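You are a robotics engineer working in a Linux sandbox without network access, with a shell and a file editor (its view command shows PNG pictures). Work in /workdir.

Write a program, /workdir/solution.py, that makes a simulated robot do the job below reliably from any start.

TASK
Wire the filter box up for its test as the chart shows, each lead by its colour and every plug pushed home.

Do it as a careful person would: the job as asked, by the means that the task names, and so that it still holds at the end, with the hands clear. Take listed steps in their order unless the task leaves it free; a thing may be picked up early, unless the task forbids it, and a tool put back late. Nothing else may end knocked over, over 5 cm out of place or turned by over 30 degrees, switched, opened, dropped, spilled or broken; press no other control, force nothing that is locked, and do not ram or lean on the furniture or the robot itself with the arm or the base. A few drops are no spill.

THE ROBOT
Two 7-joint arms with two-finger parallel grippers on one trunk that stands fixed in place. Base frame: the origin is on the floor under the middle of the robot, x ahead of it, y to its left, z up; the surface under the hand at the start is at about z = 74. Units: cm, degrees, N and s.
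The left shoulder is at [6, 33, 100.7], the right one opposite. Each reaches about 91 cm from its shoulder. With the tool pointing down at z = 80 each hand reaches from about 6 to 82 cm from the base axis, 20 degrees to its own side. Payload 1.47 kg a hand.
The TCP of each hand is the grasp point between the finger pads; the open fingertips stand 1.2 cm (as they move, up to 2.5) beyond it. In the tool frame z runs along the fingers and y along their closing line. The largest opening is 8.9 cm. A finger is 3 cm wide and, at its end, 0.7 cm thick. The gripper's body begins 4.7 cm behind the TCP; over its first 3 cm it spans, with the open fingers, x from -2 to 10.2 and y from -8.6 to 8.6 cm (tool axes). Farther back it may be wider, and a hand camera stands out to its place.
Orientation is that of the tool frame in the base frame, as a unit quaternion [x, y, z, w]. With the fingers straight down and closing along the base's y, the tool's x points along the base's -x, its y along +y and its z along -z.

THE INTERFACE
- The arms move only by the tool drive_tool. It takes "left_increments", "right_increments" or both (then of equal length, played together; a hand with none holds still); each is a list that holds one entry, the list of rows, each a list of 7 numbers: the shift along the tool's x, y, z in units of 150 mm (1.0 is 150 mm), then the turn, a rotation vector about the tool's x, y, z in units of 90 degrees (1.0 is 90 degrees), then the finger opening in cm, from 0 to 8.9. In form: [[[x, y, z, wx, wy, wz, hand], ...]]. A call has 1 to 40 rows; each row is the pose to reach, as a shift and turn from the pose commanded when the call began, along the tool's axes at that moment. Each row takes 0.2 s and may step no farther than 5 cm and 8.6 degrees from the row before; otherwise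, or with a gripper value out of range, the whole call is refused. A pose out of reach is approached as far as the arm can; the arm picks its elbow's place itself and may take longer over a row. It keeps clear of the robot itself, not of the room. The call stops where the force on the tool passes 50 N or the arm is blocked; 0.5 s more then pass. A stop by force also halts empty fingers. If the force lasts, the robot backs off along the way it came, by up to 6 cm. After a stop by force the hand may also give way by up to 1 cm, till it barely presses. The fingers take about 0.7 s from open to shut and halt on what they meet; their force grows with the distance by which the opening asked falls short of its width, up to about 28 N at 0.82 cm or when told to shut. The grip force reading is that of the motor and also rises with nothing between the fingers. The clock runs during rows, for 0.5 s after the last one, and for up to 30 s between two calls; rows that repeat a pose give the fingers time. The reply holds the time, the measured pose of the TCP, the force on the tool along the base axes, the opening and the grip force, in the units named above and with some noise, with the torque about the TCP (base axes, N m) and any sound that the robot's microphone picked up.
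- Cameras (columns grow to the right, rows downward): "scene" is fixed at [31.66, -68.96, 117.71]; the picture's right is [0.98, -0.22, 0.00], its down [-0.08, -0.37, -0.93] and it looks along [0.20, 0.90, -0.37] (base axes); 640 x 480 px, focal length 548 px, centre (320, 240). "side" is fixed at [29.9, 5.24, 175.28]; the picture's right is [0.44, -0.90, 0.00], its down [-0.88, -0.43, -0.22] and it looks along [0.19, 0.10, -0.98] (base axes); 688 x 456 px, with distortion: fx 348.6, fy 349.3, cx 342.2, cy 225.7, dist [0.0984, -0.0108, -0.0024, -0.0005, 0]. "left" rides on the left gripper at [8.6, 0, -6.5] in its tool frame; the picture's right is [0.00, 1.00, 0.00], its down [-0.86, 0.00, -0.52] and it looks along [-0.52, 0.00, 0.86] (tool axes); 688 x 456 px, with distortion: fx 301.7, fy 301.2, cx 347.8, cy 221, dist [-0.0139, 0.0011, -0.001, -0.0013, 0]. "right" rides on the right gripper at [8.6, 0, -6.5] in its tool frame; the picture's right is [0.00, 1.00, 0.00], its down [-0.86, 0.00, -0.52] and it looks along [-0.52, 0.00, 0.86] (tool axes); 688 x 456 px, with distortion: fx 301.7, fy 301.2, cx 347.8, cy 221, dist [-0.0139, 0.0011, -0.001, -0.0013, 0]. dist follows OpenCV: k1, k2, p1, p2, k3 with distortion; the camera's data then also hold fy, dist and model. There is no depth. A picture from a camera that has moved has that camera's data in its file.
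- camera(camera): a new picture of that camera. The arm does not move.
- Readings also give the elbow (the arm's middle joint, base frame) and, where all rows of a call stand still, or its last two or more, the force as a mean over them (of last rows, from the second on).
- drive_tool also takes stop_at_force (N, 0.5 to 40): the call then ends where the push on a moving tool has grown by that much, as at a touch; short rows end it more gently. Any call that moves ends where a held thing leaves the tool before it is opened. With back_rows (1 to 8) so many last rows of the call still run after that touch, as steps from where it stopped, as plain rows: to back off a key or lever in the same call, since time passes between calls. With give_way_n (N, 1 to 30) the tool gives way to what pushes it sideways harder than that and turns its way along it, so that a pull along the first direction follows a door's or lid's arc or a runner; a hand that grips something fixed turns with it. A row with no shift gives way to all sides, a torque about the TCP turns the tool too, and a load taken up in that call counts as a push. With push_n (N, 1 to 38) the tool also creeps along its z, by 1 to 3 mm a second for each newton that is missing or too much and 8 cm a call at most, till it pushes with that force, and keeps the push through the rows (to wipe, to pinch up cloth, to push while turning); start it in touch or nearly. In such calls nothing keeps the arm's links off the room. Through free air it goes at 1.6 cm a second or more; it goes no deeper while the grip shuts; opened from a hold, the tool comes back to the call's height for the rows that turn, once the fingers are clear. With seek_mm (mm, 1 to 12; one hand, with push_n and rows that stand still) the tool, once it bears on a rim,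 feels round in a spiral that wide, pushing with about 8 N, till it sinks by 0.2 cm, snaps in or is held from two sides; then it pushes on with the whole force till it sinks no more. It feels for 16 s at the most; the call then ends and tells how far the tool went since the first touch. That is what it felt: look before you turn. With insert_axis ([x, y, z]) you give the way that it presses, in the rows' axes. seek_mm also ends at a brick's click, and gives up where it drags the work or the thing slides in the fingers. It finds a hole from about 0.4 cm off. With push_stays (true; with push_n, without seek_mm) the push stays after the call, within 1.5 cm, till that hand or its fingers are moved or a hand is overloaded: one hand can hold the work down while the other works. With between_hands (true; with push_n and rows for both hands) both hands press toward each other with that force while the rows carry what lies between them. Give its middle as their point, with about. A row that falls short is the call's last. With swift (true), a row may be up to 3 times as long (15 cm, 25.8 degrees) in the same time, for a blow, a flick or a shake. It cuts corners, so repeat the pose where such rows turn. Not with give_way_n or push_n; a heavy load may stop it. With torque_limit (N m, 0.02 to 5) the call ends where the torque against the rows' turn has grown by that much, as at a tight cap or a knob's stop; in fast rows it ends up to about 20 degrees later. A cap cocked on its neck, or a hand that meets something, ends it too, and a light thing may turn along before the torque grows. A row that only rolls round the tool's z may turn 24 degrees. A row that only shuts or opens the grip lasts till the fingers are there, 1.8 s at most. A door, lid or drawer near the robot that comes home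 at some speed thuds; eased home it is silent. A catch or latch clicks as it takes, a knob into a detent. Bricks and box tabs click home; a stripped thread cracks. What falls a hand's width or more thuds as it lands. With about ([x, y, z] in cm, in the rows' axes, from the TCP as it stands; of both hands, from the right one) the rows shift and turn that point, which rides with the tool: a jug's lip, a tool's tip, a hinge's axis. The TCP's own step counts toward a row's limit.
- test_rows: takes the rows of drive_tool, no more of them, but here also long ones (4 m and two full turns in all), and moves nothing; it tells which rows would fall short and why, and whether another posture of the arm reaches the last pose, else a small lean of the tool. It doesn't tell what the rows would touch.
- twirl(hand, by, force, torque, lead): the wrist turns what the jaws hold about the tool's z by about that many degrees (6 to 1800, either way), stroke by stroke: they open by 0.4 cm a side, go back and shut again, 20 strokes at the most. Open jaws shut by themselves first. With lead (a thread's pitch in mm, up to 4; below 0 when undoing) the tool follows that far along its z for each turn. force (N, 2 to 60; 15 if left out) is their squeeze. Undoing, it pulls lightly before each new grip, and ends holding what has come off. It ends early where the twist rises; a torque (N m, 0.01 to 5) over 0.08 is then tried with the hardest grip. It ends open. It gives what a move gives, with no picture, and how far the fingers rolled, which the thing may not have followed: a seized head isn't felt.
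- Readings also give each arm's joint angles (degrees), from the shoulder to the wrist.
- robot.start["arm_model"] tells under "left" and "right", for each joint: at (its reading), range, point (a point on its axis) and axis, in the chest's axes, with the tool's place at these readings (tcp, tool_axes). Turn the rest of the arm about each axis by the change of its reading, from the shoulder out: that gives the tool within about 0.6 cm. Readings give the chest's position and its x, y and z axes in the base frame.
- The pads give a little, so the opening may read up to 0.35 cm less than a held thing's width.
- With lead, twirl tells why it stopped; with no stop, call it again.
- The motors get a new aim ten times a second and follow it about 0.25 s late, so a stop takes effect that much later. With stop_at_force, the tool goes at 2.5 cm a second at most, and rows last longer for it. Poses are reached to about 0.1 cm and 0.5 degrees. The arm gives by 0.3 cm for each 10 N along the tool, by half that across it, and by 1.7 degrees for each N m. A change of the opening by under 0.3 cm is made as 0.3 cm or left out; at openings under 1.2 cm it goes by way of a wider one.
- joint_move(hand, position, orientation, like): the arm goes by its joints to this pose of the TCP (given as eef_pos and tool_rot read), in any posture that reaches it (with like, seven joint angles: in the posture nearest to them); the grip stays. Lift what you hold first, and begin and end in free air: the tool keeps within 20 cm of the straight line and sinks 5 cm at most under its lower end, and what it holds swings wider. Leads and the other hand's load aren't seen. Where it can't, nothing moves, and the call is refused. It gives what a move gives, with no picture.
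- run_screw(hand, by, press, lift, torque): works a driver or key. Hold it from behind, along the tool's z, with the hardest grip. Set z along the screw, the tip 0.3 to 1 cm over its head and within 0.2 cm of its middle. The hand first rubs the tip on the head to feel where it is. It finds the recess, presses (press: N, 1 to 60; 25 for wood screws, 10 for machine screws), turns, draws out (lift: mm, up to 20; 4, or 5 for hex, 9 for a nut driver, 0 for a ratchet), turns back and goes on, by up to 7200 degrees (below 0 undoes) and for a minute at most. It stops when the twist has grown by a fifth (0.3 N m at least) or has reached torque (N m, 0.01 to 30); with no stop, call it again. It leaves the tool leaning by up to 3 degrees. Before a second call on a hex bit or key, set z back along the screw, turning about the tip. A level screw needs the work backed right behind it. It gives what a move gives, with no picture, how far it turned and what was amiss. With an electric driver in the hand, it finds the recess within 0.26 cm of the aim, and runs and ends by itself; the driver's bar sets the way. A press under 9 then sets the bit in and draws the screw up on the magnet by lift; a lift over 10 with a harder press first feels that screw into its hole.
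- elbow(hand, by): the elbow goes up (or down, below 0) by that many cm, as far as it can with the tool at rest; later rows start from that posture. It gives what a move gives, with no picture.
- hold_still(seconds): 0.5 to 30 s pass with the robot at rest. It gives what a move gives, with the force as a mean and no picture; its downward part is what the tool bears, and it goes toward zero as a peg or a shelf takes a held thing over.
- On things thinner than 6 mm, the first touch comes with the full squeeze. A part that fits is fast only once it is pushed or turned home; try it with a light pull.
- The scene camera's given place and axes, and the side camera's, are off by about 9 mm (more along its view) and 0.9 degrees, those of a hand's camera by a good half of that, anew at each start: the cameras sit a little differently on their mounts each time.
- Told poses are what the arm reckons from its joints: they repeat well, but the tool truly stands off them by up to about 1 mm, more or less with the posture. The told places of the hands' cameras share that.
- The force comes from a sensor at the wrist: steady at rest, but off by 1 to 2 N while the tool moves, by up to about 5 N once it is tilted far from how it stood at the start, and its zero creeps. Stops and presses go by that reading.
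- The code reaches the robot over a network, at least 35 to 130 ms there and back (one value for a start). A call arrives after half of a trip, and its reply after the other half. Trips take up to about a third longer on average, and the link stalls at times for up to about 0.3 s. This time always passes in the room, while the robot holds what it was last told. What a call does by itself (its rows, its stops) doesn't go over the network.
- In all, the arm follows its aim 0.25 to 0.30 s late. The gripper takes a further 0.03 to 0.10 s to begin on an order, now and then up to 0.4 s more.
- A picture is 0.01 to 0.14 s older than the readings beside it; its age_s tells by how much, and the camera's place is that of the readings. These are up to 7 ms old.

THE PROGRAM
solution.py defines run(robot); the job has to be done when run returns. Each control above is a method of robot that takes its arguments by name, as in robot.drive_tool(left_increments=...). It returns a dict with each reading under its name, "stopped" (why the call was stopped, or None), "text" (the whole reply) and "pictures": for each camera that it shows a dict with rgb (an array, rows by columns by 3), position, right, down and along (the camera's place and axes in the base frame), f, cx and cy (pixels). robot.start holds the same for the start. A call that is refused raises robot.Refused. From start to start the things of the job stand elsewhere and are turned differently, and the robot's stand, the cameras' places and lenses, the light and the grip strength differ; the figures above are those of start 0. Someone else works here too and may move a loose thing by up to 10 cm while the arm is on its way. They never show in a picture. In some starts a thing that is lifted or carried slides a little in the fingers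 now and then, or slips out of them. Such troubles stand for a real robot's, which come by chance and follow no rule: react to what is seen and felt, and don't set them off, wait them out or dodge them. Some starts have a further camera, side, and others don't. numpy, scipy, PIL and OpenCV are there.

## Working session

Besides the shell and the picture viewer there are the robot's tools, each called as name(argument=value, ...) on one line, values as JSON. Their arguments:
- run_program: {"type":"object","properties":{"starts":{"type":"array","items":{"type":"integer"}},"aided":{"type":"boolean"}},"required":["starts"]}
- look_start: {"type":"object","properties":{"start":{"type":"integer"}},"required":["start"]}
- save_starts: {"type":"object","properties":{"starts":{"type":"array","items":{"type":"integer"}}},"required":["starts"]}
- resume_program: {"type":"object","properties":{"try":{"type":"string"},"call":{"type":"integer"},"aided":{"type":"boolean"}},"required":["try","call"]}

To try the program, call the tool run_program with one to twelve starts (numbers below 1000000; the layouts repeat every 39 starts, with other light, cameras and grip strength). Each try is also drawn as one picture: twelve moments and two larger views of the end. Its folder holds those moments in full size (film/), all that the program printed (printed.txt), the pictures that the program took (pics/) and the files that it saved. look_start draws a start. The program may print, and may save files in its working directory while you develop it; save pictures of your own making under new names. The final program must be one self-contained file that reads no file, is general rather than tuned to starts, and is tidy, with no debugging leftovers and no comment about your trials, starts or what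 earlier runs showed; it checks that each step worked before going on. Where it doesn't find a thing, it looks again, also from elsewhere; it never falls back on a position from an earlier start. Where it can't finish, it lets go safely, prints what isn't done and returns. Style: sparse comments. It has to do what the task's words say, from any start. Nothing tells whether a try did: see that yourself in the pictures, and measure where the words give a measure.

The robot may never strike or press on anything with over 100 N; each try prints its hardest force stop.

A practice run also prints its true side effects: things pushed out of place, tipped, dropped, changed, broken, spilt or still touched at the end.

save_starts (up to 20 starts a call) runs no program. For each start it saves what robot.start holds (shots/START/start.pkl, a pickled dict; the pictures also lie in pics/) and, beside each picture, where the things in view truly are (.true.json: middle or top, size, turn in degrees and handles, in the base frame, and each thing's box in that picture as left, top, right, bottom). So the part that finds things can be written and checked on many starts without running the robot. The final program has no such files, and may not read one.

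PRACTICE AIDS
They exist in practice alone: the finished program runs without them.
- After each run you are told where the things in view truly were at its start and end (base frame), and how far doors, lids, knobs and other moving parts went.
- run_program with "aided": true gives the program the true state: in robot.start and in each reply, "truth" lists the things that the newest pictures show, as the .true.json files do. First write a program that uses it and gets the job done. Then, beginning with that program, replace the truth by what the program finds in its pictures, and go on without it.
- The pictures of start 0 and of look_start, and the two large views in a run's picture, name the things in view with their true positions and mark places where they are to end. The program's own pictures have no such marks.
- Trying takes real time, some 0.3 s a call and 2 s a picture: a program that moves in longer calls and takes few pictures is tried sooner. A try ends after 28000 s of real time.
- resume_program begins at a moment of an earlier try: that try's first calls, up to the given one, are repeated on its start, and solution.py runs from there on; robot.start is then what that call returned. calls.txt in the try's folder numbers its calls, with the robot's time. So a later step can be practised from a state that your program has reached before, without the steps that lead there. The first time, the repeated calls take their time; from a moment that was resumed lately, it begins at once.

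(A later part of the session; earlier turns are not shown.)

```bash
cd /workdir && cat src/g_job.py
```

```text
# ---------------------------------------------------------------- the job

WALL_FROM_FILTER = 45.0
FOREARM_BULGE = 13.7
HAND_FROM_WALL = 15.5
HANDS_APART = 28.0
STAND_OFF = 5.0
LEAD_LENGTH = 41.0
ROUNDS = 26


def cable_curve(a, b):
    """A likely top view of a lead between two plugs."""
    t = np.linspace(0, 1, 40)[:, None]
    for handle in np.arange(2.0, 40.0):
        p, q, r, s = a.at(-3.8), a.at(-3.8 - handle), b.at(-3.8 - handle), b.at(-3.8)
        curve = ((1 - t) ** 3 * p + 3 * t * (1 - t) ** 2 * q + 3 * t * t * (1 - t) * r + t ** 3 * s)[:, :2]
        if np.linalg.norm(np.diff(curve, axis=0), axis=1).sum() > LEAD_LENGTH:
            break
    return curve


class Job:
    def __init__(self, robot):
        readings = dict(robot.start)
        self.hands = {name: Hand(robot, name, readings) for name in ('left', 'right')}
        self.left, self.right = self.hands['left'], self.hands['right']
        self.left.arm.elbow_room = max(readings['left_elbow'][1], self.left.arm.point[0, 1])
        self.bench, self.wall = BENCH_GUESS, np.inf
        self.boxes, self.chart = {}, {}
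        self.seated, self.unsure, self.stirred = set(), set(), set()
        self.loose = {colour: [] for colour in HUES}
        self.failures, self.precedence = Counter(), Counter()
        self.missed, self.awkward = [], set()
        self.active = self.right

    # ---- where things are

    @property
    def panel_x(self):
        return np.median([box.front[0] for box in self.boxes.values()])

    @property
    def right_limit(self):
        """How far left the right hand may go and still leave room for the other."""
        return self.wall - HAND_FROM_WALL - HANDS_APART

    def socket(self, key):
        return self.boxes[key[0]].socket(key[1])

    def home(self, key):
        return Plug(self.chart[key], self.socket(key), frame(self.boxes[key[0]].yaw))

    def open_sockets(self, colour=None):
        return [key for key, wanted in self.chart.items() if key not in self.seated and colour in (None, wanted)]

    def free_labels(self, name):
        return [label for label in KINDS[name].sockets if (name, label) not in self.seated]

    def overlook(self, y, back=17.0, tilt=3.0):
        return Pose(np.array([self.panel_x - back, y, self.bench + TRAVEL_HEIGHT]), tool_axes(0, tilt))

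    def make_room(self, hand, poses):
        """Move the other hand aside if it is near these poses."""
        other = self.left if hand is self.right else self.right
        nearest = max(other.side * pose.position[1] for pose in [hand.pose, *poses])
        if other.side * other.pose.position[1] - nearest < HANDS_APART:
            y = min(other.side * (nearest + HANDS_APART + 6), self.wall - HAND_FROM_WALL)
            x = max(self.panel_x - 15, 42) if self.boxes else other.pose.position[0]
            places = [Pose(np.array([x, y, other.high]), tool_axes(other.side * yaw, 5)) for yaw in (10, 30)]
            if not any(other.travel(place) for place in sorted(places, key=lambda place: max(other.cost([place]), 0.8))):
                raise Trouble('the %s hand cannot make room' % other.name)

    def view_from(self, hand, pose, **options):
        if hand is self.right and pose.position[1] > self.right_limit + 1:
            return None
        self.make_room(hand, [pose])
        return hand.look() if hand.travel(pose, **options) else None

    # ---- getting to know the bench

    def search_boxes(self, view):
        for name in ('scope', 'filter', 'generator', 'supply'):
            if name in self.boxes:
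                continue
            if name != 'supply':
                centre = np.array([view.place[0] + 36, view.place[1], self.bench + SOCKET_HEIGHT])
                box = find_box(view, name, centre, 42, 120, self.boxes.values())
            else:
                box = 'filter' in self.boxes and find_box(view, name, self.boxes['filter'].front + [-3, 18, 0],
                                                          24, 22, self.boxes.values())
            if box:
                self.boxes[name] = box
                note('found', name, box.front.round(1), round(box.yaw))  #D
        if 'filter' in self.boxes:
            self.place_wall(doubt=1.5)

    def place_wall(self, doubt=0.0):
        self.wall = self.boxes['filter'].front[1] + WALL_FROM_FILTER
        self.left.arm.elbow_room = max(self.wall - FOREARM_BULGE - doubt, self.left.arm.point[0, 1] + 1)

    def find_boxes(self):
        y = min(self.right.pose.position[1], self.left.pose.position[1] - HANDS_APART - 1)
        for x, aside, z, tilt in ((36, 0, 26, 17), (44, 8, 22, 20), (33, -8, 22, 22), (42, 16, 26, 12)):
            pose = Pose(np.array([x, y + aside, self.bench + z]), tool_axes(0, tilt))
            view = self.view_from(self.right, pose, opening=8.9)
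            if view:
                self.search_boxes(view)
            if len(set(self.boxes) - {'supply'}) == 3:
                break
        for back, aside, tilt in ((14, 5, 12), (16, 10, 20), (12, 0, 8), (22, 14, 16)):
            if len(self.boxes) == len(KINDS) or 'filter' not in self.boxes:
                break
            view = self.view_from(self.left, self.overlook(self.boxes['filter'].front[1] + aside, back, tilt), opening=8.9)
            if view:
                self.search_boxes(view)
        if len(self.boxes) < len(KINDS):
            raise Trouble('not found: ' + ', '.join(set(KINDS) - set(self.boxes)))

    def calibrate_cameras(self):
        views = []
        front = min(box.front[0] for box in self.boxes.values())
        middles = self.boxes['filter'].front[1] + 1, self.boxes['generator'].socket('OUT')[1] + 2
        for hand, middle in zip((self.left, self.right), middles):
            stands = ((0, 10, 0, 13, 22), (0, 20, 0, 13, 13), (32, 20, 0, 13, 12), (-4, 8, -10, 11, 14),
                      (0, 36, 0, 11, 11), (5, 16, 15, 13, 12))
            for k, (yaw, tilt, roll, back, height) in enumerate(stands):
                pose = Pose(np.array([front - back, middle - hand.side * yaw / 5, self.bench + height]),
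                            tool_axes(hand.side * yaw, tilt, hand.side * roll))
                view = self.view_from(hand, pose, opening=8.9, direct=k > 0)
                if view:
                    views.append((hand.name, view))
        mounts = {name: hand.mount for name, hand in self.hands.items()}
        for window in (6.0, 2.5):
            sightings = [(hand, view, name, label, pixel) for hand, view in views for name, box in self.boxes.items()
                         for label, pixel in ring_pixels(view, box, box.kind.sockets, window).items()]
            misses = calibrate(sightings, self.boxes, mounts)
            calibrate([s for s, miss in zip(sightings, misses) if miss < 3], self.boxes, mounts)
        self.bench = self.boxes['filter'].front[2] - SOCKET_HEIGHT
        self.place_wall()
        for name, hand in self.hands.items():
            own = [view for side, view in views if side == name]
            if len({s[1] for s, miss in zip(sightings, misses) if s[0] == name and miss < 2}) < 4:
                raise Trouble('the %s camera sees too few sockets' % name)
            strip = grid(np.array([front - 10, hand.pose.position[1], self.bench]), heading(90), heading(0), 40, 14, 0.5)
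            hand.white = np.median(np.concatenate([view.sample(view.rgb, strip)[view.shows(strip)] for view in own]), 0)
            hand.mount, hand.high = mounts[name], self.bench + TRAVEL_HEIGHT
        supply = self.boxes['supply']
        supply.yaw = np.median([panel_yaw(view, supply, supply.front, 0, 30) for _, view in views[:5]])
        note('cal', len(sightings), np.percentile(misses, [50, 90, 100]).round(2), mounts, self.bench, self.left.white, self.right.white)  #D
        note_boxes(self)  #D

    def find_chart(self):
        middle = self.boxes['filter'].front[1] - 7
        for hand, back, aside, height, tilt in ((self.right, 14, -2, 38, 40), (self.right, 8, -4, 36, 36),
                                                (self.left, 12, 2, 36, 40), (self.left, 18, -2, 40, 44)):
            pose = Pose(np.array([self.panel_x - back, middle + aside, self.bench + height]), tool_axes(0, tilt))
            view = self.view_from(hand, pose, opening=8.9)
            self.chart = view and read_chart(view, self.boxes)
            note('chart', self.chart)  #D
            if self.chart:
                return
        self.chart = {}
        raise Trouble('the chart could not be read')

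    def hidden(self, view):
        return view.covered([box.corners(0.3) for box in self.boxes.values()]
                            + [self.home(key).part(BODY * 1.25) for key in self.seated])

    def note_plugs(self, view, centre, depth, width, least=0.75):
        """Bring the list of loose plugs up to date with an area of a picture."""
        hidden = self.hidden(view)
        centre = np.r_[centre[:2], self.bench + PLUG_HALF]
        for colour in HUES:
            wanted = len(self.open_sockets(colour))
            found = find_plugs(view, colour, centre, depth, width, hidden, least) if wanted else []
            found = [plug for plug in found if self.on_bench(plug.middle)]
            found.sort(key=lambda plug: -plug.match)
            for plug in self.loose[colour]:
                if any(np.linalg.norm(plug.middle - other.middle) < 2 for other in found):
                    continue
                within = np.all(np.abs(plug.middle - centre)[:2] < [depth / 2, width / 2])
                if within and view.sees(plug.part(BODY), 20):
                    plug = fit_plug([view], plug, (0.5, 0.5, 0, 8, 0))
                if plug.match > 0.55:
                    found.append(plug)
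            self.loose[colour] = found[:wanted]
        note_loose(self)  #D

    def on_bench(self, point):
        return (min(box.distance(point) for box in self.boxes.values()) > 0.5
                and self.boxes['generator'].front[1] - 30 < point[1] < self.wall)

    def in_sight(self, view, key):
        """Whether a socket, with or without a plug in it, shows well in a picture."""
        points = self.socket(key) + BODY * 1.2 @ frame(self.boxes[key[0]].yaw).T
        return abs(points[0, 1] - view.place[1]) < 24 and view.sees(points)

    def sight_seat(self, view, key):
        """The plug in a socket as a picture shows it, and how far it is from home."""
        home = self.home(key)
        seen = fit_plug([view], home, (0.8, 0.3, 0.1, 0, 0))
        gap, aside, _ = (home.face - seen.face) @ home.axes
        seen.match *= abs(aside) < 0.8
        return seen, gap

    def follow_boxes(self, view, carried=None):
        """Find again a box that has neither its free sockets nor its plugs where they were."""
        for name, box in self.boxes.items():
            free = self.free_labels(name)
            expected = [label for label in free if self.in_sight(view, (name, label))]
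            if len(ring_pixels(view, box, expected, 2.0)) == len(expected):
                continue
            keys = [key for key in self.chart if key[0] == name and key != carried and self.in_sight(view, key)]
            if any(seen.match > 0.65 and abs(gap) < 1 for seen, gap in (self.sight_seat(view, key) for key in keys)):
                continue
            others = [other for other in self.boxes.values() if other is not box]
            found = find_box(view, name, box.front, 24, box.kind.width + 20, others, free)
            note('lost box', name, expected, found and found.front)  #D
            if found and measure_box(view, found, free) and np.linalg.norm(found.front - box.front) > 1.0:
                box.front, box.yaw = found.front, found.yaw
                note('BOX MOVED')  #D
                note_boxes(self, name)  #D

    def note_sockets(self, view):
        """Check in a picture which plugs stand in their sockets."""
        for key in self.chart:
            if not self.in_sight(view, key):
                continue
            if ring_pixels(view, self.boxes[key[0]], [key[1]], 2.0):
                if key in self.seated:  #D
                    note('GONE', key)  #D
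                self.seated.discard(key)
                self.unsure.discard(key)
                continue
            seen, gap = self.sight_seat(view, key)
            note_socket(key, key in self.seated, seen.match, gap, seen.face[1] - self.socket(key)[1])  #D
            if seen.match > 0.65 and gap < 2 and (key not in self.seated or gap > 0.7):
                self.seated.discard(key)
                self.unsure.add(key)

    def take_stock(self, hand, pose, least=0.75):
        view = self.view_from(hand, pose, opening=max(OPEN, hand.opening))
        if view:
            self.follow_boxes(view)
            self.note_sockets(view)
            self.note_plugs(view, np.array([self.panel_x - 17, view.place[1]]), 34, 64, least)
        return view

    def survey(self, thorough=False):
        filter_y = self.boxes['filter'].front[1]
        places = [(self.right, -30, 17), (self.left, 4, 17)]
        if thorough:
            places += [(self.left, 18, 22), (self.left, -8, 10), (self.left, -6, 25),
                       (self.right, -20, 10), (self.right, -42, 14), (self.right, -26, 25)]
        for k, (hand, aside, back) in enumerate(places):
            self.take_stock(hand, self.overlook(filter_y + aside, back), 0.75 if k < 2 else 0.62)
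            if k and (self.unsure or self.all_found()):
                return

    def all_found(self):
        return all(len(self.loose[colour]) == len(self.open_sockets(colour)) for colour in HUES)

    # ---- choosing

    def study_leads(self):
        """Where leads cross, the upper end goes first, which undoes a twist; linked ends go before the free ones."""
        filter_y = self.boxes['filter'].front[1]
        views = [self.take_stock(hand, self.overlook(filter_y + aside, back, tilt))
                 for hand, aside in ((self.right, -28), (self.left, 2)) for back, tilt in ((21, -18), (17, 3))]
        if not self.all_found():
            self.survey(thorough=True)
        keys = dict(self.pairs())
        for upper, lower, linked in crossed_ends([view for view in views if view], self.loose, self.bench):
            note('crossed', keys[upper], keys[lower], linked)  #D
            self.precedence[keys[upper], keys[lower]] = 4.0 if linked else 0.4
            for plug in self.loose[upper.colour] + self.loose[lower.colour]:
                if linked and plug not in (upper, lower):
                    self.precedence[keys[lower], keys[plug]] += 1.0

    def pairs(self):
        """Each loose plug with its socket, such that a lead's ends do not cross."""
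        pairs = []
        for colour, plugs in self.loose.items():
            keys = sorted(self.open_sockets(colour), key=lambda key: self.socket(key)[1])
            if len(plugs) == 1 and keys:
                keys = [min(keys, key=lambda key: abs(self.socket(key)[1] - plugs[0].middle[1]))]
            pairs += zip(sorted(plugs, key=lambda plug: plug.at(-6)[1]), keys)
< truncated lines 289-416 >
...ve(shifted(hand.pose, back), step=1.5)
        return False

    @staticmethod
    def between_fingers(hand, plug, behind):
        """That plug brought into line with the fingers, its face that far ahead of their middle."""
        position, axes = hand.pose
        yaw = np.degrees(np.arctan2(-axes[0, 1], axes[1, 1]))
        face = position + FINGER_REACH * axes[:, 2] + behind * heading(yaw)
        return Plug(plug.colour, np.r_[face[:2], plug.face[2]], frame(yaw, plug.pitch))

    def sight_grip(self, hand, plug, behind, spread):
        """Where the gripped plug is in the tool's frame, or None if the grip is not one to plug in with."""
        view, expected = hand.look(), self.between_fingers(hand, plug, behind)
        seen = fit_plug([view], expected, spread, held=True)
        held = self.in_tool(hand, seen)
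        note_plug('shut w%.2f %s' % (hand.width, held.face.round(2)), seen)  #D
        behind += (seen.face - expected.face) @ expected.axes[:, 0]
        square = abs(hand.width - 2 * PLUG_HALF) < 0.2 and 1.6 < behind < 2.9 and -22 < seen.pitch < 9
        if not square or seen.match < 0.45 or overlaid(view, seen):
            return None
        if seen.match > 0.75:
            # A gripped plug is midway between the fingers, which shows the camera's remaining error.
            hand.mount = hand.mount - [0.7 * held.face[1], 0, 0, 0, 0, 0]
        return held

    def open_place(self, around, grip, key, turn):
        """The tool's pose with the plug shifted to an open place on the bench."""
        for shift in around.shifts(grip, self.socket(key) - 11 * heading(0)):
            moved = Plug(around.plug.colour, around.plug.face + shift, frame(around.plug.yaw + turn))
            pose = Pose(grip.pose.position + shift, frame(turn) @ grip.pose.axes)
            room = min(box.distance(np.array([moved.face, moved.at(-4)])).min() for box in self.boxes.values())
            if room > 2.5 and moved.middle[0] > self.panel_x - 25 and self.clear_of_boxes(pose):
                return pose
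        return grip.pose

    def shift_to(self, hand, around, pose):
        """From under a lead the gripped plug is slid, not lifted."""
        lift = (2.2 if around.open_above() else 0.2) * UP
        start = hand.pose  #D
        hand.move(shifted(hand.pose, lift), shifted(pose, lift), step=0.5, stop_at_force=7)
        note('drag', (hand.pose.position - start.position).round(1), lift[2], hand.force)  #D
        self.lower(hand, pose.position[2])

    @staticmethod
    def lower(hand, z):
        hand.move(shifted(hand.pose, (z - hand.pose.position[2]) * UP), step=0.45, stop_at_force=5)

    def regrip(self, hand, colour, behind):
        """Shift the fingers, loosened round a plug on the bench, to a firm grip; returns as sight_grip does."""
        flat = Plug(colour, (self.bench + PLUG_HALF) * UP, frame(0))
        for _ in range(2):
            hand.stay(2, opening=OPEN)
            view = hand.look()
            guesses = [self.between_fingers(hand, flat, behind + slid) for slid in (0, -1.2, 1.2)]
            seen = max((fit_plug([view], guess, (1.0, 0.5, 0, 15, 0), held=True) for guess in guesses),
                       key=lambda plug: plug.match)
            ahead, aside, _ = (seen.face - guesses[0].face) @ guesses[0].axes
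            note_plug('regrip %.1f %.1f' % (behind + ahead, aside), seen)  #D
            yaw = guesses[0].yaw + np.clip(wrap(seen.yaw - guesses[0].yaw), -15, 15)
            pose = tip_pose(seen.at(-GRIP_BEHIND_FACE), tool_axes(yaw))
            if seen.match < 0.6 or abs(aside) > 1.6 or not -1.5 < behind + ahead < 7 or not self.clear_of_boxes(pose):
                return None
            hand.move(pose, step=0.4, stop_at_force=6)
            hand.shut()
            behind = GRIP_BEHIND_FACE + (pose.position - hand.pose.position) @ heading(yaw)
            held = self.sight_grip(hand, flat, behind, (1.0, 0.3, 0, 0, 5))
            if held:
                return held
        return None

    @staticmethod
    def in_tool(hand, plug):
        position, axes = hand.pose
        return Plug(plug.colour, (plug.face - position) @ axes, axes.T @ plug.axes, plug.match)

    @staticmethod
    def in_room(hand, held):
        position, axes = hand.pose
        return Plug(held.colour, position + axes @ held.face, axes @ held.axes, held.match)

    def check_hold(self, hand, held, view):
        """The plug's place in the fingers as the picture shows it."""
        seen = fit_plug([view], self.in_room(hand, held), (0, 0.3, 0.4, 0, 6), held=True)
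        note_plug('held %s' % (self.in_tool(hand, seen).face - held.face).round(2), seen)  #D
        return self.in_tool(hand, seen) if seen.match > 0.4 else held

    # ---- plugging in

    def holding_pose(self, held, face, yaw):
        """The tool's pose that puts the held plug's face there, pointing level along yaw."""
        natural = np.degrees(np.arctan2(held.axes[2, 0], -held.axes[0, 0]))
        axes = tool_axes(yaw, np.clip(natural, TILT - 3, TILT + 17))
        tip = held.at(pin_length(held.colour))
        return Pose(face + pin_length(held.colour) * heading(yaw) - axes @ tip, axes)

    def carry(self, hand, pose):
        """Take the held plug to a pose, over the seated ones; gives up where its lead pulls or something is met."""
        level = self.bench + SOCKET_HEIGHT + 5
        done = hand.move(raised(hand.pose, level), raised(pose, level), pose, step=1.5, stop_at_force=7)
        note('carry', done, hand.force, hand.width)  #D
        return done and hand.width > PLUG_HALF

    def sight_socket(self, view, key):
        """Correct a box's place by its socket's hole, seen between the fingers."""
        box, socket = self.boxes[key[0]], self.socket(key)
        holes = find_rings(view, box.kind, socket, box.yaw, 1.3, 1.2, step=0.04, radius=0.48, least=0.75)
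        if not holes:
            note('no hole')  #D
            return False
        ahead, aside, _ = (view.hit(holes[0][1], socket[2]) - socket) @ frame(box.yaw)
        note('hole %.2f %.2f score %.2f' % (ahead, aside, holes[0][0]))  #D
        box.front += aside * heading(box.yaw + 90) + (ahead - np.clip(ahead, -0.15, 0.15)) * heading(box.yaw)
        return True

    def insert(self, hand, held, key):
        """Carry the held plug to its socket and push it home; tells whether it snapped in."""
        box, label = self.boxes[key[0]], key[1]

        def before(gap):
            return self.holding_pose(held, box.socket(label) - gap * heading(box.yaw), box.yaw)

        for attempt in range(4):
            if not hand.near(before(STAND_OFF), 0.6) and not self.carry(hand, before(STAND_OFF)):
                return False
            view = hand.look()
            held = self.check_hold(hand, held, view)
            if self.sight_socket(view, key):
                if self.push(hand, before(0), heading(box.yaw), pin_length(held.colour), attempt):
                    box.front += (self.in_room(hand, held).face - box.socket(label)) * [1, 1, 0]
                    return True
                hand.move(shifted(hand.pose, -3.0 * heading(box.yaw)), step=0.5)
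                hand.move(before(STAND_OFF))
            elif self.carry(hand, shifted(before(STAND_OFF), [0, 3.5 * hand.side * (-1) ** (attempt + 1), 9])):
                view = hand.look()
                self.follow_boxes(view, key)
                measure_box(view, box, self.free_labels(box.name))
                note('high look')  #D
                note_boxes(self, box.name)  #D
            if hand.width < PLUG_HALF:
                break
        return False

    def push(self, hand, seat, ahead, pin, attempt):
        def depth():
            return (hand.pose.position - seat.position) @ ahead + pin

        def off():  #D
            return ((hand.pose.position - seat.position) @ np.array([ahead, np.cross(UP, ahead), UP]).T).round(2)  #D

        hand.move(shifted(seat, -(pin + 0.6) * ahead), step=0.5, stop_at_force=8)
        hand.heard = ''
        rest = hand.force  #D
        free = hand.move(shifted(seat, -(pin - 0.45) * ahead), step=0.12, stop_at_force=5)
        note('mouth', free, round(depth(), 2), off(), (hand.force - rest).round(1))  #D
        on_rim = attempt or not free and depth() < 0.3
        for feeling in (True, False) if on_rim else (False, True):
            if hand.width < PLUG_HALF or 'snap' in hand.heard:
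                break
            if feeling:
                hand.stay(3, push_n=18, seek_mm=6, insert_axis=(ahead @ hand.pose.axes).tolist())
            else:
                hand.move(shifted(hand.pose, (pin - depth() + 3.5) * ahead), step=0.15, stop_at_force=24)
            note('seek' if feeling else 'push', round(depth(), 2), off(), (hand.force - rest).round(1), hand.heard)  #D
        return 'snap' in hand.heard

    def put_back(self, hand, pose):
        self.carry(hand, shifted(pose, 2.5 * UP))
        self.lower(hand, pose.position[2])
        note('put back', (hand.pose.position - pose.position).round(2))  #D

    @staticmethod
    def let_go(hand):
        hand.stay(2, opening=float(np.clip(hand.width + 1.2, OPEN, 8.9)))
        hand.move(shifted(hand.pose, -6.5 * hand.pose.axes[:, 2]), step=2.0)

    def rise(self, hand):
        """Lift the hand from among the leads; one that has caught on a finger pad is tipped off."""
        for _ in range(2):
            if hand.move(raised(hand.pose, hand.high), step=0.5, stop_at_force=4) or not hand.readings['stopped']:
                return
            note('caught', hand.pose.position, hand.force)  #D
            slack = raised(shifted(hand.pose, -2 * UP), self.bench + 14)
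            self.make_room(hand, [shifted(slack, aside * heading(90)) for aside in (-14, 14)])
            hand.move(slack, *(Pose(slack.position, tool_axes(0, 5, roll)) for roll in (48, -48, 0)),
                      opening=8.9, stop_at_force=10)

    def press_home(self, key):
        """Grip a plug that stands in its socket and push it as far as it goes."""
        grip = Grip(0, self.seat_pose(key, 0.7), self.boxes[key[0]].yaw, OPEN, GRIP_BEHIND_FACE, False, True)
        route = self.route(grip)
        hand = self.active = self.choose_hand(route) or self.active
        self.make_room(hand, route)
        if not hand.travel(route[0], route[1:], opening=OPEN, direct=hand.near(route[0], 10)):
            return
        seen, gap = self.sight_seat(hand.look(), key)
        note_plug('press gap %.2f' % gap, seen)  #D
        if seen.match < 0.5 or gap > 0.7:
            self.seated.discard(key)
        grip = grip._replace(pose=shifted(self.seat_pose(key, 0.3), (seen.face - self.socket(key)) * [1, 1, 0]))
        if seen.match > 0.5 and self.close_on(hand, grip):
            hand.heard, start = '', hand.pose
            if abs(hand.width - 2 * PLUG_HALF) < 0.2:
                hand.move(shifted(start, (gap + 3) * heading(grip.yaw)), step=0.15, stop_at_force=24)
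                note('pressed', (hand.pose.position - start.position).round(2), hand.heard, hand.force)  #D
                if 'snap' in hand.heard or gap < 0.35:
                    self.seated.add(key)
            self.let_go(hand)

    def connect(self, plug, key):
        """One try at a plug: into its socket or, if it lies badly, out into the open."""
        grips = self.best_grips(self.surroundings(plug, []))
        choices = ((self.choose_hand(self.route(grip, goal)), grip, goal) for goal in (key, None) for grip in grips[:4])
        hand, grip, goal = next((choice for choice in choices if choice[0]), (None, None, None))
        if hand is None:
            return False
        self.active, self.stirred = hand, set(self.seated)
        note('==', key, plug.colour, plug.face.round(1), round(plug.yaw), hand.name, goal)  #D
        around = self.inspect(hand, plug, self.route(grip, goal))
        if around is None:
            return False
        for grip in self.best_grips(around):
            if hand.arm.path_cost(hand.joints[None], [hand.pose, *self.route(grip)])[0] < 6:
                break
        else:
            return False
        note_grip(around, grip)  #D
        place = self.open_place(around, grip, key, 0 if goal else -np.clip(grip.yaw, -35, 35))
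        if not self.close_on(hand, grip, place):
            self.missed.append(grip)
            return False
        held = None
        if grip.firm and goal and key not in self.awkward:
            held = self.sight_grip(hand, around.plug, grip.behind, (0, 0.3, 0.3, 0, 5))
        if held is None:
            self.awkward.discard(key)
            self.missed.append(grip)
            self.shift_to(hand, around, place)
            if goal and 0.12 < hand.width < 2 * PLUG_HALF + 0.3:
                held = self.regrip(hand, plug.colour, grip.behind)
        taken = hand.pose
        if held and self.insert(hand, held, key):
            self.seated.add(key)
            self.loose[plug.colour].remove(around.plug)
        elif held and hand.width > PLUG_HALF:
            self.awkward.add(key)
            self.put_back(hand, taken)
        self.let_go(hand)
        return key in self.seated

    def wire(self):
        self.study_leads()
        for _ in range(ROUNDS):
            aside = 0
            if self.unsure:
                self.press_home(self.unsure.pop())
            elif self.pairs():
                plug, key = self.ranked()[0]
                if not self.connect(plug, key):
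                    self.failures[key] += 1
                    aside = plug.middle[1] + (0, 0, 7, -7)[self.failures[key] % 4] - self.active.pose.position[1]
                    note('NOT YET', key)  #D
                self.rise(self.active)
            elif self.stirred and not self.open_sockets():
                # Handling the other leads can work a plug loose, so each gets a last push.
                for key in sorted(self.stirred, key=lambda key: self.socket(key)[1]):
                    self.press_home(key)
                self.stirred = set()
                continue
            else:
                self.survey(thorough=bool(self.open_sockets()))
                if not self.open_sockets() and not self.stirred:
                    return
                continue
            self.take_stock(self.active, self.overlook(self.active.pose.position[1] + aside))

    def withdraw(self):
        for hand in self.hands.values():
            if hand.opening < PLUG_HALF:
                self.lower(hand, self.bench + PLUG_HALF + FINGER_REACH)
                self.let_go(hand)
            hand.move(raised(hand.pose, hand.high))


def run(robot):
    job = Job(robot)
    try:
        job.find_boxes()
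        job.calibrate_cameras()
        job.find_chart()
        job.wire()
    except (Trouble, robot.Refused) as trouble:
        print('Stopped:', trouble)
    job.withdraw()
    missing = ['%s %s' % key for key in job.open_sockets()] if job.chart else ['all']
    if missing:
        print('Not plugged in:', ', '.join(missing))
```

```bash
cd /workdir && sed -n 286,420p src/g_job.py
```

```text
            if len(plugs) == 1 and keys:
                keys = [min(keys, key=lambda key: abs(self.socket(key)[1] - plugs[0].middle[1]))]
            pairs += zip(sorted(plugs, key=lambda plug: plug.at(-6)[1]), keys)
        return pairs

    def ranked(self):
        """The pairs, best first: in the order that leaves the fewest cables lying over plugs yet to be taken."""
        pairs = self.pairs()
        covers = {}
        for colour in HUES:
            own = [k for k, (plug, _) in enumerate(pairs) if plug.colour == colour]
            fixed = [self.home(key) for key in self.seated if self.chart[key] == colour]
            for count in range(len(own) + 1):
                for done in itertools.combinations(own, count):
                    ends = fixed + [self.home(pairs[k][1]) if k in done else pairs[k][0] for k in own]
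                    risk = np.zeros(len(pairs))
                    if len(ends) == 2 and (fixed or done):
                        curve = cable_curve(*ends)
                        gaps = np.array([np.linalg.norm(curve - plug.middle[:2], axis=1).min() for plug, _ in pairs])
                        risk = np.exp(-(gaps / 3.2) ** 2) * [plug.colour != colour for plug, _ in pairs]
                    covers[colour, done] = risk
        best = {frozenset(range(len(pairs))): 0.0}

        def step_cost(done, k):
            early = sum(self.precedence[key, pairs[k][1]] for j, (_, key) in enumerate(pairs) if j not in done)
            return early + sum(covers[colour, tuple(j for j in sorted(done) if pairs[j][0].colour == colour)][k]
                               for colour in HUES)

        def rest(done):
            if done not in best:
                best[done] = min(step_cost(done, k) + rest(done | {k}) for k in range(len(pairs)) if k not in done)
            return best[done]

        def total(k):
            plug, key = pairs[k]
            nearness = abs(plug.middle[1] - self.active.pose.position[1]) / 300
            return step_cost(frozenset(), k) + rest(frozenset([k])) + nearness + 0.15 * self.failures[key] ** 3

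        note('rank', [(pairs[k][1], round(step_cost(frozenset(), k), 2), round(total(k), 2)) for k in sorted(range(len(pairs)), key=total)][:3])  #D
        return [pairs[k] for k in sorted(range(len(pairs)), key=total)]

    def clear_of_boxes(self, pose):
        points = np.r_[block(*pose, (-2, 4, 10.2), (-6.3, 0, 6.3), (-7.7, -4.7)),
                       block(*pose, (-3.8, 3.8), (-5, 0, 5), (-14, -11, -8)),
                       block(*pose, (-1.5, 1.5), (-2.6, 2.6), (-1, FINGER_REACH))]
        return min(box.distance(points).min() for box in self.boxes.values()) > 0.6

    def seat_pose(self, key, gap=0.0):
        home = self.home(key)
        return tip_pose(home.at(-GRIP_BEHIND_FACE - gap), tool_axes(home.yaw))

    def route(self, grip, key=None):
        """The main poses for taking a plug and, given a socket, for leaving it there."""
        poses = [shifted(grip.pose, 8 * UP), grip.pose, shifted(grip.pose, 6 * UP)]
        if key:
            poses += [shifted(self.seat_pose(key, STAND_OFF), 2.5 * UP), self.seat_pose(key, -2),
                      shifted(self.seat_pose(key, 3), 6 * UP), self.overlook(self.socket(key)[1])]
        return poses

    def choose_hand(self, route):
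        options = []
        for hand in self.hands.values():
            across = max(-hand.side * pose.position[1] for pose in route)
            if hand is self.left or across < self.right_limit:
                options.append((hand.cost(route) + max(across, 0) / 10 + 0.3 * (hand is not self.active), hand.name))
        note('hands', [(round(c, 1), h) for c, h in options])  #D
        return self.hands[min(options)[1]] if min(options)[0] < 7 else None

    def surroundings(self, plug, views):
        others = [other for plugs in self.loose.values() for other in plugs if other is not plug]
        return Surroundings(plug, others + [self.home(key) for key in self.seated], views, self.bench,
                            {self.chart[key] for key in self.seated}, self.boxes['filter'])

    def best_grips(self, around):
        """For each heading of the fingers, the best grip that keeps clear of the boxes."""
        best = {}
        for grip in around.grips(self.missed)[:1500]:
            if grip.yaw not in best and self.clear_of_boxes(grip.pose):
                best[grip.yaw] = grip
        return list(best.values())

    # ---- taking a plug

    def inspect(self, hand, plug, route):
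        """Look at a plug from just above; returns its surroundings, or None if it is not there."""
        self.make_room(hand, route)
        if not hand.travel(route[0], route[1:], opening=OPEN):
            return None
        views = [hand.look()]
        self.follow_boxes(views[0])
        self.note_plugs(views[0], plug.middle, 14, 14)
        seen = min(self.loose[plug.colour], key=lambda other: np.linalg.norm(other.middle - plug.middle), default=None)
        note_plug('hover', seen)  #D
        if seen is None or np.linalg.norm(seen.middle - plug.middle) > 2 or abs(wrap(seen.yaw - plug.yaw)) > 20:
            return None
        around = self.surroundings(seen, views)
        if not any(grip.firm and grip.cost < 0.5 for grip in self.best_grips(around)):
            hover = hand.pose
            for aside in (-8, 8):
                place = np.array([min(seen.middle[0] + 3, self.panel_x - 3), seen.middle[1] + aside, self.bench + 19])
                views.append(self.view_from(hand, Pose(place, tool_axes(np.clip(seen.yaw, -15, 15), 0))))
            if not hand.travel(hover, route[1:]):
                return None
            views = [view for view in views if view]
            solid = fit_plug([view for view in views if view.sees(seen.part(BODY))], seen, (1, 1, 1, 10, 15))
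            note_plug('solid', solid)  #D
            if solid.match > 0.7 and len(views) > 1:
                self.loose[plug.colour][self.loose[plug.colour].index(seen)] = seen = solid
            around = self.surroundings(seen, views)
        return around

    def close_on(self, hand, grip, side=None):
        """Lower the fingers to a grip and shut them; tells whether they hold something."""
        back = -6 * grip.pose.axes[:, 2]
        if grip.screened:
            # Coming shut from the side, the fingers push the lead away; between them it would catch on a pad.
            level = max(self.bench + 2.0 + FINGER_REACH * np.cos(np.radians(TILT)), grip.pose.position[2] + 1)
            hand.move(shifted(raised(side, level), back), opening=0.0)
            hand.move(raised(side, level), raised(grip.pose, level), step=0.45, stop_at_force=6)
            note('part', (hand.pose.position - grip.pose.position).round(2), hand.force)  #D
            hand.stay(2, opening=grip.opening)
        else:
            hand.move(shifted(grip.pose, back), opening=grip.opening)
        hand.move(grip.pose, step=0.45, stop_at_force=6)
        note('down', (hand.pose.position - grip.pose.position).round(2), hand.force)  #D
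        if hand.near(grip.pose, 0.3):
            hand.shut()
            if hand.width > 0.12:
                return True
            hand.stay(2, opening=grip.opening)
        hand.move(shifted(hand.pose, back), step=1.5)
        return False

    @staticmethod
    def between_fingers(hand, plug, behind):
```

```bash
cd /workdir && cat src/a_head.py src/b_view.py src/c_box.py
```

```text
"""Wire the filter box for its test, as the chart on the bench shows. Units: cm, degrees, N."""
import itertools
from collections import Counter, namedtuple

import cv2
import numpy as np
from scipy.ndimage import gaussian_filter1d
from scipy.optimize import least_squares
from scipy.sparse import csr_matrix
from scipy.sparse.csgraph import dijkstra
from scipy.spatial.transform import Rotation

# Sockets are given by their offset to the left of the panel's middle; shades are of panel, ring and hole.
Kind = namedtuple('Kind', 'width height sockets shades')
KINDS = {
    'supply': Kind(8, 8.5, {'9V': 0.0}, (0.55, 0.38, 0.12)),
    'filter': Kind(15, 7.5, {'9V': 4.8, 'OUT': 0.0, 'IN': -4.8}, (0.08, 0.42, 0.12)),
    'scope': Kind(19, 13.5, {'CH A': 5.6, 'CH B': 0.0, 'TRIG': -5.6}, (0.45, 0.38, 0.10)),
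    'generator': Kind(16, 9.5, {'OUT': 4.0, 'SYNC': -3.0}, (0.18, 0.42, 0.10)),
}
HUES = {'red': 3, 'yellow': 48, 'green': 133, 'blue': 222}
BENCH_GUESS = 74.0
BOX_DEPTH = 12.0
SOCKET_HEIGHT = 4.2
RING_RADIUS = 0.85
PLUG_HALF = 0.7
UP = np.array([0.0, 0.0, 1.0])


def heading(yaw):
    return np.array([np.cos(np.radians(yaw)), np.sin(np.radians(yaw)), 0.0])


def frame(yaw, pitch=0.0, roll=0.0):
    """Axes with x along the heading, raised by pitch."""
    return Rotation.from_euler('ZYX', [yaw, -pitch, roll], degrees=True).as_matrix()


def wrap(angle):
    return (angle + 180.0) % 360.0 - 180.0


def pin_length(colour):
    return 1.0 if colour == 'red' else 1.4


# ---------------------------------------------------------------- pictures

class View:
    """A hand camera's picture; mount corrects its told place (shift and turn in the camera's axes)."""

    def __init__(self, picture, mount, white=None, fingers=()):
        self.rgb = np.asarray(picture['rgb'], np.float32)
        u, _, v = np.linalg.svd(np.array([picture[k] for k in ('right', 'down', 'along')], float).T)
        self.told = u @ v, np.array(picture['position'], float)
        self.focal = np.array([picture['f'], picture.get('fy', picture['f'])], float)
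        self.centre = np.array([picture['cx'], picture['cy']], float)
        self.dist = np.array(picture.get('dist', np.zeros(5)), float)
        self.white = white
        self.masks = {}
        self.remount(mount)
        self.blind = self.covered(fingers)

    def remount(self, mount):
        axes, place = self.told
        self.axes = axes @ Rotation.from_rotvec(mount[3:], degrees=True).as_matrix()
        self.place = place + axes @ mount[:3]

    def distort(self, x, y):
        k1, k2, p1, p2, k3 = self.dist
        r2 = np.minimum(x * x + y * y, 4.0)
        s = 1 + r2 * (k1 + r2 * (k2 + r2 * k3))
        return np.stack([x * s + 2 * p1 * x * y + p2 * (r2 + 2 * x * x),
                         y * s + 2 * p2 * x * y + p1 * (r2 + 2 * y * y)], -1)

    def project(self, points):
        local = (np.asarray(points, float) - self.place) @ self.axes
        depth = np.maximum(local[..., 2], 0.5)
        x, y = np.clip(local[..., 0] / depth, -9, 9), np.clip(local[..., 1] / depth, -9, 9)
        return self.distort(x, y) * self.focal + self.centre

    def ray(self, pixel):
        seen = (np.asarray(pixel, float) - self.centre) / self.focal
        ideal = seen - (self.distort(seen[..., 0], seen[..., 1]) - seen)
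        return np.concatenate([ideal, np.ones_like(ideal[..., :1])], -1) @ self.axes.T

    def hit(self, pixel, z):
        ray = self.ray(pixel)
        return self.place + ray * (z - self.place[2]) / np.minimum(ray[..., 2:], -1e-3)

    def scale(self, points):
        return self.focal[0] / np.linalg.norm(points - self.place, axis=-1)

    def shows(self, points, margin=6):
        pixel = self.project(points)
        return np.all((pixel > margin) & (pixel < np.array(self.rgb.shape[1::-1]) - margin), -1)

    def sees(self, points, margin=6):
        """Whether all the points are in the picture and clear of the fingers."""
        return self.shows(points, margin).all() and not self.sample(self.blind.astype(np.uint8), points[None]).any()

    def sample(self, image, points, outside=0):
        pixel = self.project(points).astype(np.float32)
        return cv2.remap(image, pixel[..., 0], pixel[..., 1], cv2.INTER_LINEAR, borderValue=(outside,) * 4)

    def outline(self, points):
        return cv2.convexHull(self.project(points).astype(np.float32))[:, 0]

    def covered(self, solids):
        mask = np.zeros(self.rgb.shape[:2], np.uint8)
        for points in solids:
            cv2.fillConvexPoly(mask, np.round(self.outline(points)).astype(np.int32), 1)
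        return mask > 0

    def mask(self, colour):
        """How far each pixel has that colour, 0 to 1, passing one half at the true edge."""
        if not self.masks:
            image = cv2.GaussianBlur(self.rgb / self.white.astype(np.float32), (0, 0), 0.6)
            hue, saturation, value = cv2.split(cv2.cvtColor(image, cv2.COLOR_RGB2HSV))
            for name, own in HUES.items():
                chroma = saturation * value * (np.abs(wrap(hue - own)) < 20)
                strong = chroma * (saturation > 0.33) * (np.abs(wrap(hue - own)) < 12) * (chroma > 0.07)
                peak = cv2.dilate(strong.astype(np.float32), np.ones((5, 5), np.uint8))
                share = np.where(peak > 0, chroma / np.maximum(peak, 1e-3), 0)
                self.masks[name] = np.clip(2 * share - 0.5, 0, 1).astype(np.float32)
            self.shade = value
        return self.masks[colour]

    def others(self, colour):
        if (colour, 'not') not in self.masks:
            rest = np.max([self.mask(name) for name in HUES if name != colour], 0)
            self.masks[colour, 'not'] = cv2.dilate(rest, np.ones((3, 3), np.uint8))
        return self.masks[colour, 'not']

    def leads(self, plugs, blue_box):
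        """One layer for each colour, without those plugs; not a number where the picture cannot tell."""
        grown = (BODY + [1.5, 0, 0]) * [1.12, 1.25, 1.25] - [1.5, 0, 0]
        layers = [self.mask(colour) * ~self.covered([plug.part(grown) for plug in plugs if plug.colour == colour])
                  for colour in HUES]
        layers = cv2.dilate(np.dstack(layers).astype(np.float32), np.ones((3, 3), np.uint8))
        layers[self.blind] = np.nan
        layers[self.covered([blue_box.corners(0.4)]), list(HUES).index('blue')] = np.nan
        return layers


def grid(centre, across, down, width, height, step):
    """Points on a rectangle in space, as rows by columns by 3."""
    columns, rows = (np.arange(-round(n / 2 / step), round(n / 2 / step) + 1) * step for n in (width, height))
    return centre + columns[None, :, None] * across + rows[:, None, None] * down


def block(centre, axes, xs, ys, zs):
    return centre + np.array(list(itertools.product(xs, ys, zs))) @ axes.T


def peak_offset(before, at, after):
    return 0.5 * (before - after) / min(before - 2 * at + after, -1e-9)


# ---------------------------------------------------------------- boxes and chart

class Box:
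    """An instrument; front is the middle of its panel at socket height, yaw the way a plug goes in."""

    def __init__(self, name, front, yaw):
        self.name, self.kind, self.front, self.yaw = name, KINDS[name], np.array(front, float), yaw

    def socket(self, label):
        return self.front + self.kind.sockets[label] * heading(self.yaw + 90)

    def corners(self, margin=0.0):
        half = self.kind.width / 2 + margin
        return block(self.front, frame(self.yaw), (-margin, BOX_DEPTH + margin), (-half, half),
                     (-SOCKET_HEIGHT, self.kind.height - SOCKET_HEIGHT + margin))

    def distance(self, points):
        half = np.array([BOX_DEPTH, self.kind.width, self.kind.height]) / 2
        local = (points - self.front) @ frame(self.yaw) - [half[0], 0, half[2] - SOCKET_HEIGHT]
        return np.linalg.norm(np.maximum(np.abs(local) - half, 0), axis=-1)


def find_rings(view, kind, centre, yaw, width, height, step=0.05, radius=1.05, least=0.6):
    """Socket rings in a window of a panel's plane, as (score, pixel), best first."""
    r = np.linalg.norm(grid(np.zeros(3), heading(0), UP, 2 * radius, 2 * radius, step), axis=-1)
    blur = max(0.06, 1.2 / view.scale(centre))
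    panel, ring, hole = kind.shades
    template = (hole + (ring - hole) * np.clip((r - 0.25) / blur / 2 + 0.5, 0, 1)
                + (panel - ring) * np.clip((r - RING_RADIUS) / blur / 2 + 0.5, 0, 1))
    points = grid(centre, heading(yaw + 90), UP, width + 2 * radius, height + 2 * radius, step)
    image = view.sample(view.rgb[..., 0].copy(), points)
    score = cv2.matchTemplate(image, template.astype(np.float32), cv2.TM_CCOEFF_NORMED)
    peaks = (score == cv2.dilate(score, np.ones((9, 9), np.uint8))) & (score > least)
    found, half = [], len(template) // 2
    for j, i in np.argwhere(peaks[1:-1, 1:-1]) + 1:
        point = points[j + half, i + half] + step * (peak_offset(*score[j, i - 1:i + 2]) * heading(yaw + 90)
                                                     + peak_offset(*score[j - 1:j + 2, i]) * UP)
        if view.shows(point, 12) and image[j:j + 2 * half, i:i + 2 * half].std() > 2:
            found.append((float(score[j, i]), view.project(point)))
    return sorted(found, key=lambda ring: -ring[0])


def rings_in_area(view, kind, centre, depth, width):
    """Rings anywhere in a patch of the level of the sockets, as (score, point), best first."""
    found = []
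    for ahead in np.arange(-depth / 2, depth / 2 + 1, 3.0):
        middle = centre + ahead * heading(0)
        for score, pixel in find_rings(view, kind, middle, 0, width, 5.0, step=0.1):
            point = view.hit(pixel, centre[2])
            if abs(point[0] - middle[0]) < 2.2:
                found.append((score, point))
    kept = []
    for score, point in sorted(found, key=lambda ring: -ring[0]):
        if all(np.linalg.norm(point - other) > 1.0 for _, other in kept):
            kept.append((score, point))
    return kept[:30]


def find_box(view, name, centre, depth, width, others, labels=None):
    """The box whose row of free sockets, all unless labels are given, shows best in the area, or None."""
    kind = KINDS[name]
    rings = [(score, point) for score, point in rings_in_area(view, kind, centre, depth, width)
             if all(box.distance(point + 2 * heading(0)) > 1.5 for box in others)]
    offsets = [kind.sockets[label] for label in labels or kind.sockets]
    if len(offsets) == 1:
        return next((Box(name, point - offsets[0] * heading(90), 0.0) for score, point in rings if score > 0.75), None)
    best, best_score = None, 0.72
    span = offsets[0] - offsets[-1]
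    for (_, left), (_, right) in itertools.permutations(rings, 2):
        yaw = np.degrees(np.arctan2(right[0] - left[0], left[1] - right[1]))
        if abs(np.linalg.norm(left - right) / span - 1) > 0.1 or abs(yaw) > 30:
            continue
        places = [right + (left - right) * (offset - offsets[-1]) / span for offset in offsets]
        score = np.mean([max((s for s, p in rings if np.linalg.norm(p - place) < 0.6), default=0)
                         for place in places])
        if score > best_score:
            best, best_score = Box(name, right - (left - right) * offsets[-1] / span, yaw), score
    return best


def ring_pixels(view, box, labels, window):
    pixels = {}
    for label in labels:
        found = find_rings(view, box.kind, box.socket(label), box.yaw, window, window, least=0.75)
        if found:
            pixels[label] = found[0][1]
    return pixels


def edge_strength(view, box, front, yaw, reach=0.3):
    """Sharpness of the panel's lower and upper edge, summed, for each height off their expected place."""
    strengths = []
    for height in (-SOCKET_HEIGHT, box.kind.height - SOCKET_HEIGHT):
        points = grid(front + height * UP, 4 * heading(yaw + 90), UP, (box.kind.width - 1) / 4, 2 * reach, 0.04)
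        image = view.sample(view.rgb, points)
        slope = (image[2:] - image[:-2]) * view.shows(points).all(0)[None, :, None]
        strengths.append(np.abs(slope.mean(1)).sum(-1))
    return strengths


def panel_yaw(view, box, point, offset, span):
    """Yaw of the panel through a socket at that offset, from its lower and upper edge."""
    yaws = box.yaw + np.arange(-span, span + 0.1, 0.75)
    scores = np.array([sum(s.max() for s in edge_strength(view, box, point - offset * heading(yaw + 90), yaw))
                       for yaw in yaws])
    weights = np.maximum(scores - 0.85 * scores.max(), 0) * (np.abs(yaws - yaws[scores.argmax()]) < 4)
    return float(yaws @ weights / weights.sum()) if weights.any() else box.yaw


def measure_box(view, box, labels, window=3.0):
    """Update a box from those of its free sockets that show near their last place; returns their labels."""
    points = {label: view.hit(pixel, box.front[2]) for label, pixel in ring_pixels(view, box, labels, window).items()}
    if not points:
        return []
    offsets = np.array([box.kind.sockets[label] for label in points])
    seen = np.array(list(points.values()))
    if len(seen) > 1:
        side = (offsets - offsets.mean()) @ seen / np.sum((offsets - offsets.mean()) ** 2)
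        if abs(np.linalg.norm(side) - 1) > 0.05:
            return []
        box.yaw = np.degrees(np.arctan2(-side[0], side[1]))
    else:
        box.yaw = panel_yaw(view, box, seen[0], offsets[0], 21)
    box.front = seen.mean(0) - offsets.mean() * heading(box.yaw + 90)
    return list(points)


def calibrate(sightings, boxes, mounts):
    """Fit camera mounts, box poses and the height of the sockets to (hand, view, box, label, pixel) sightings."""
    hands, names = list(mounts), list(boxes)
    start = np.r_[np.ravel([mounts[hand] for hand in hands]),
                  np.ravel([[*boxes[name].front[:2], boxes[name].yaw] for name in names]), boxes[names[0]].front[2]]

    def errors(x):
        for k, hand in enumerate(hands):
            mounts[hand] = x[6 * k:6 * k + 6].copy()
        for k, name in enumerate(names):
            pose = x[6 * len(hands) + 3 * k:][:3]
            boxes[name].front, boxes[name].yaw = np.array([pose[0], pose[1], x[-1]]), pose[2]
        for hand, view in {(s[0], s[1]) for s in sightings}:
            view.remount(mounts[hand])
        misses = [view.project(boxes[name].socket(label)) - pixel for _, view, name, label, pixel in sightings]
        return np.r_[np.ravel(misses), 0.4 * x[:6 * len(hands)], 0.01 * (x - start)]

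    best = least_squares(errors, start, loss='soft_l1', f_scale=0.4, max_nfev=40).x
    return np.linalg.norm(errors(best)[:2 * len(sightings)].reshape(-1, 2), axis=1)


def read_chart(view, boxes):
    """Which two sockets each colour joins. The chart draws the sockets in a row, spaced as they stand."""
    sockets = sorted((box.socket(label)[1], (name, label)) for name, box in boxes.items() for label in box.kind.sockets)
    masks = {colour: np.pad(view.mask(colour) > 0.5, ((0, 0), (1, 1))).astype(int) for colour in HUES}
    count, votes = 2 * len(HUES), Counter()
    for row in range(len(view.rgb)):
        lines = sorted(((a + b - 1) / 2, colour) for colour, mask in masks.items()
                       for a, b in np.flatnonzero(np.diff(mask[row])).reshape(-1, 2) if 1 < b - a < 12)
        for first in range(len(lines) - count + 1):
            columns, colours = zip(*lines[first:first + count])
            if set(Counter(colours).values()) != {2}:
                continue
            rays = view.ray([(column, row) for column in columns])
            drawn = rays[:, 1] / rays[:, 0]
            order = np.argsort(drawn)
            fits = []
            for used in itertools.combinations(sockets, count):
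                stand = [y for y, _ in used]
                miss = np.polyval(np.polyfit(drawn[order], stand, 1), drawn[order]) - stand
                fits.append((np.sqrt(np.mean(miss ** 2)), [name for _, name in used]))
            fits.sort()
            if fits[0][0] < min(1.3, 0.8 * fits[1][0]) and np.all(rays[:, 2] / rays[:, 0] > -0.8):
                votes[tuple(zip(fits[0][1], np.array(colours)[order].tolist()))] += 1
    ranked = votes.most_common(2) + [(None, 0)] * 2
    return dict(ranked[0][0]) if ranked[0][1] >= max(4, 3 * ranked[1][1]) else None
```

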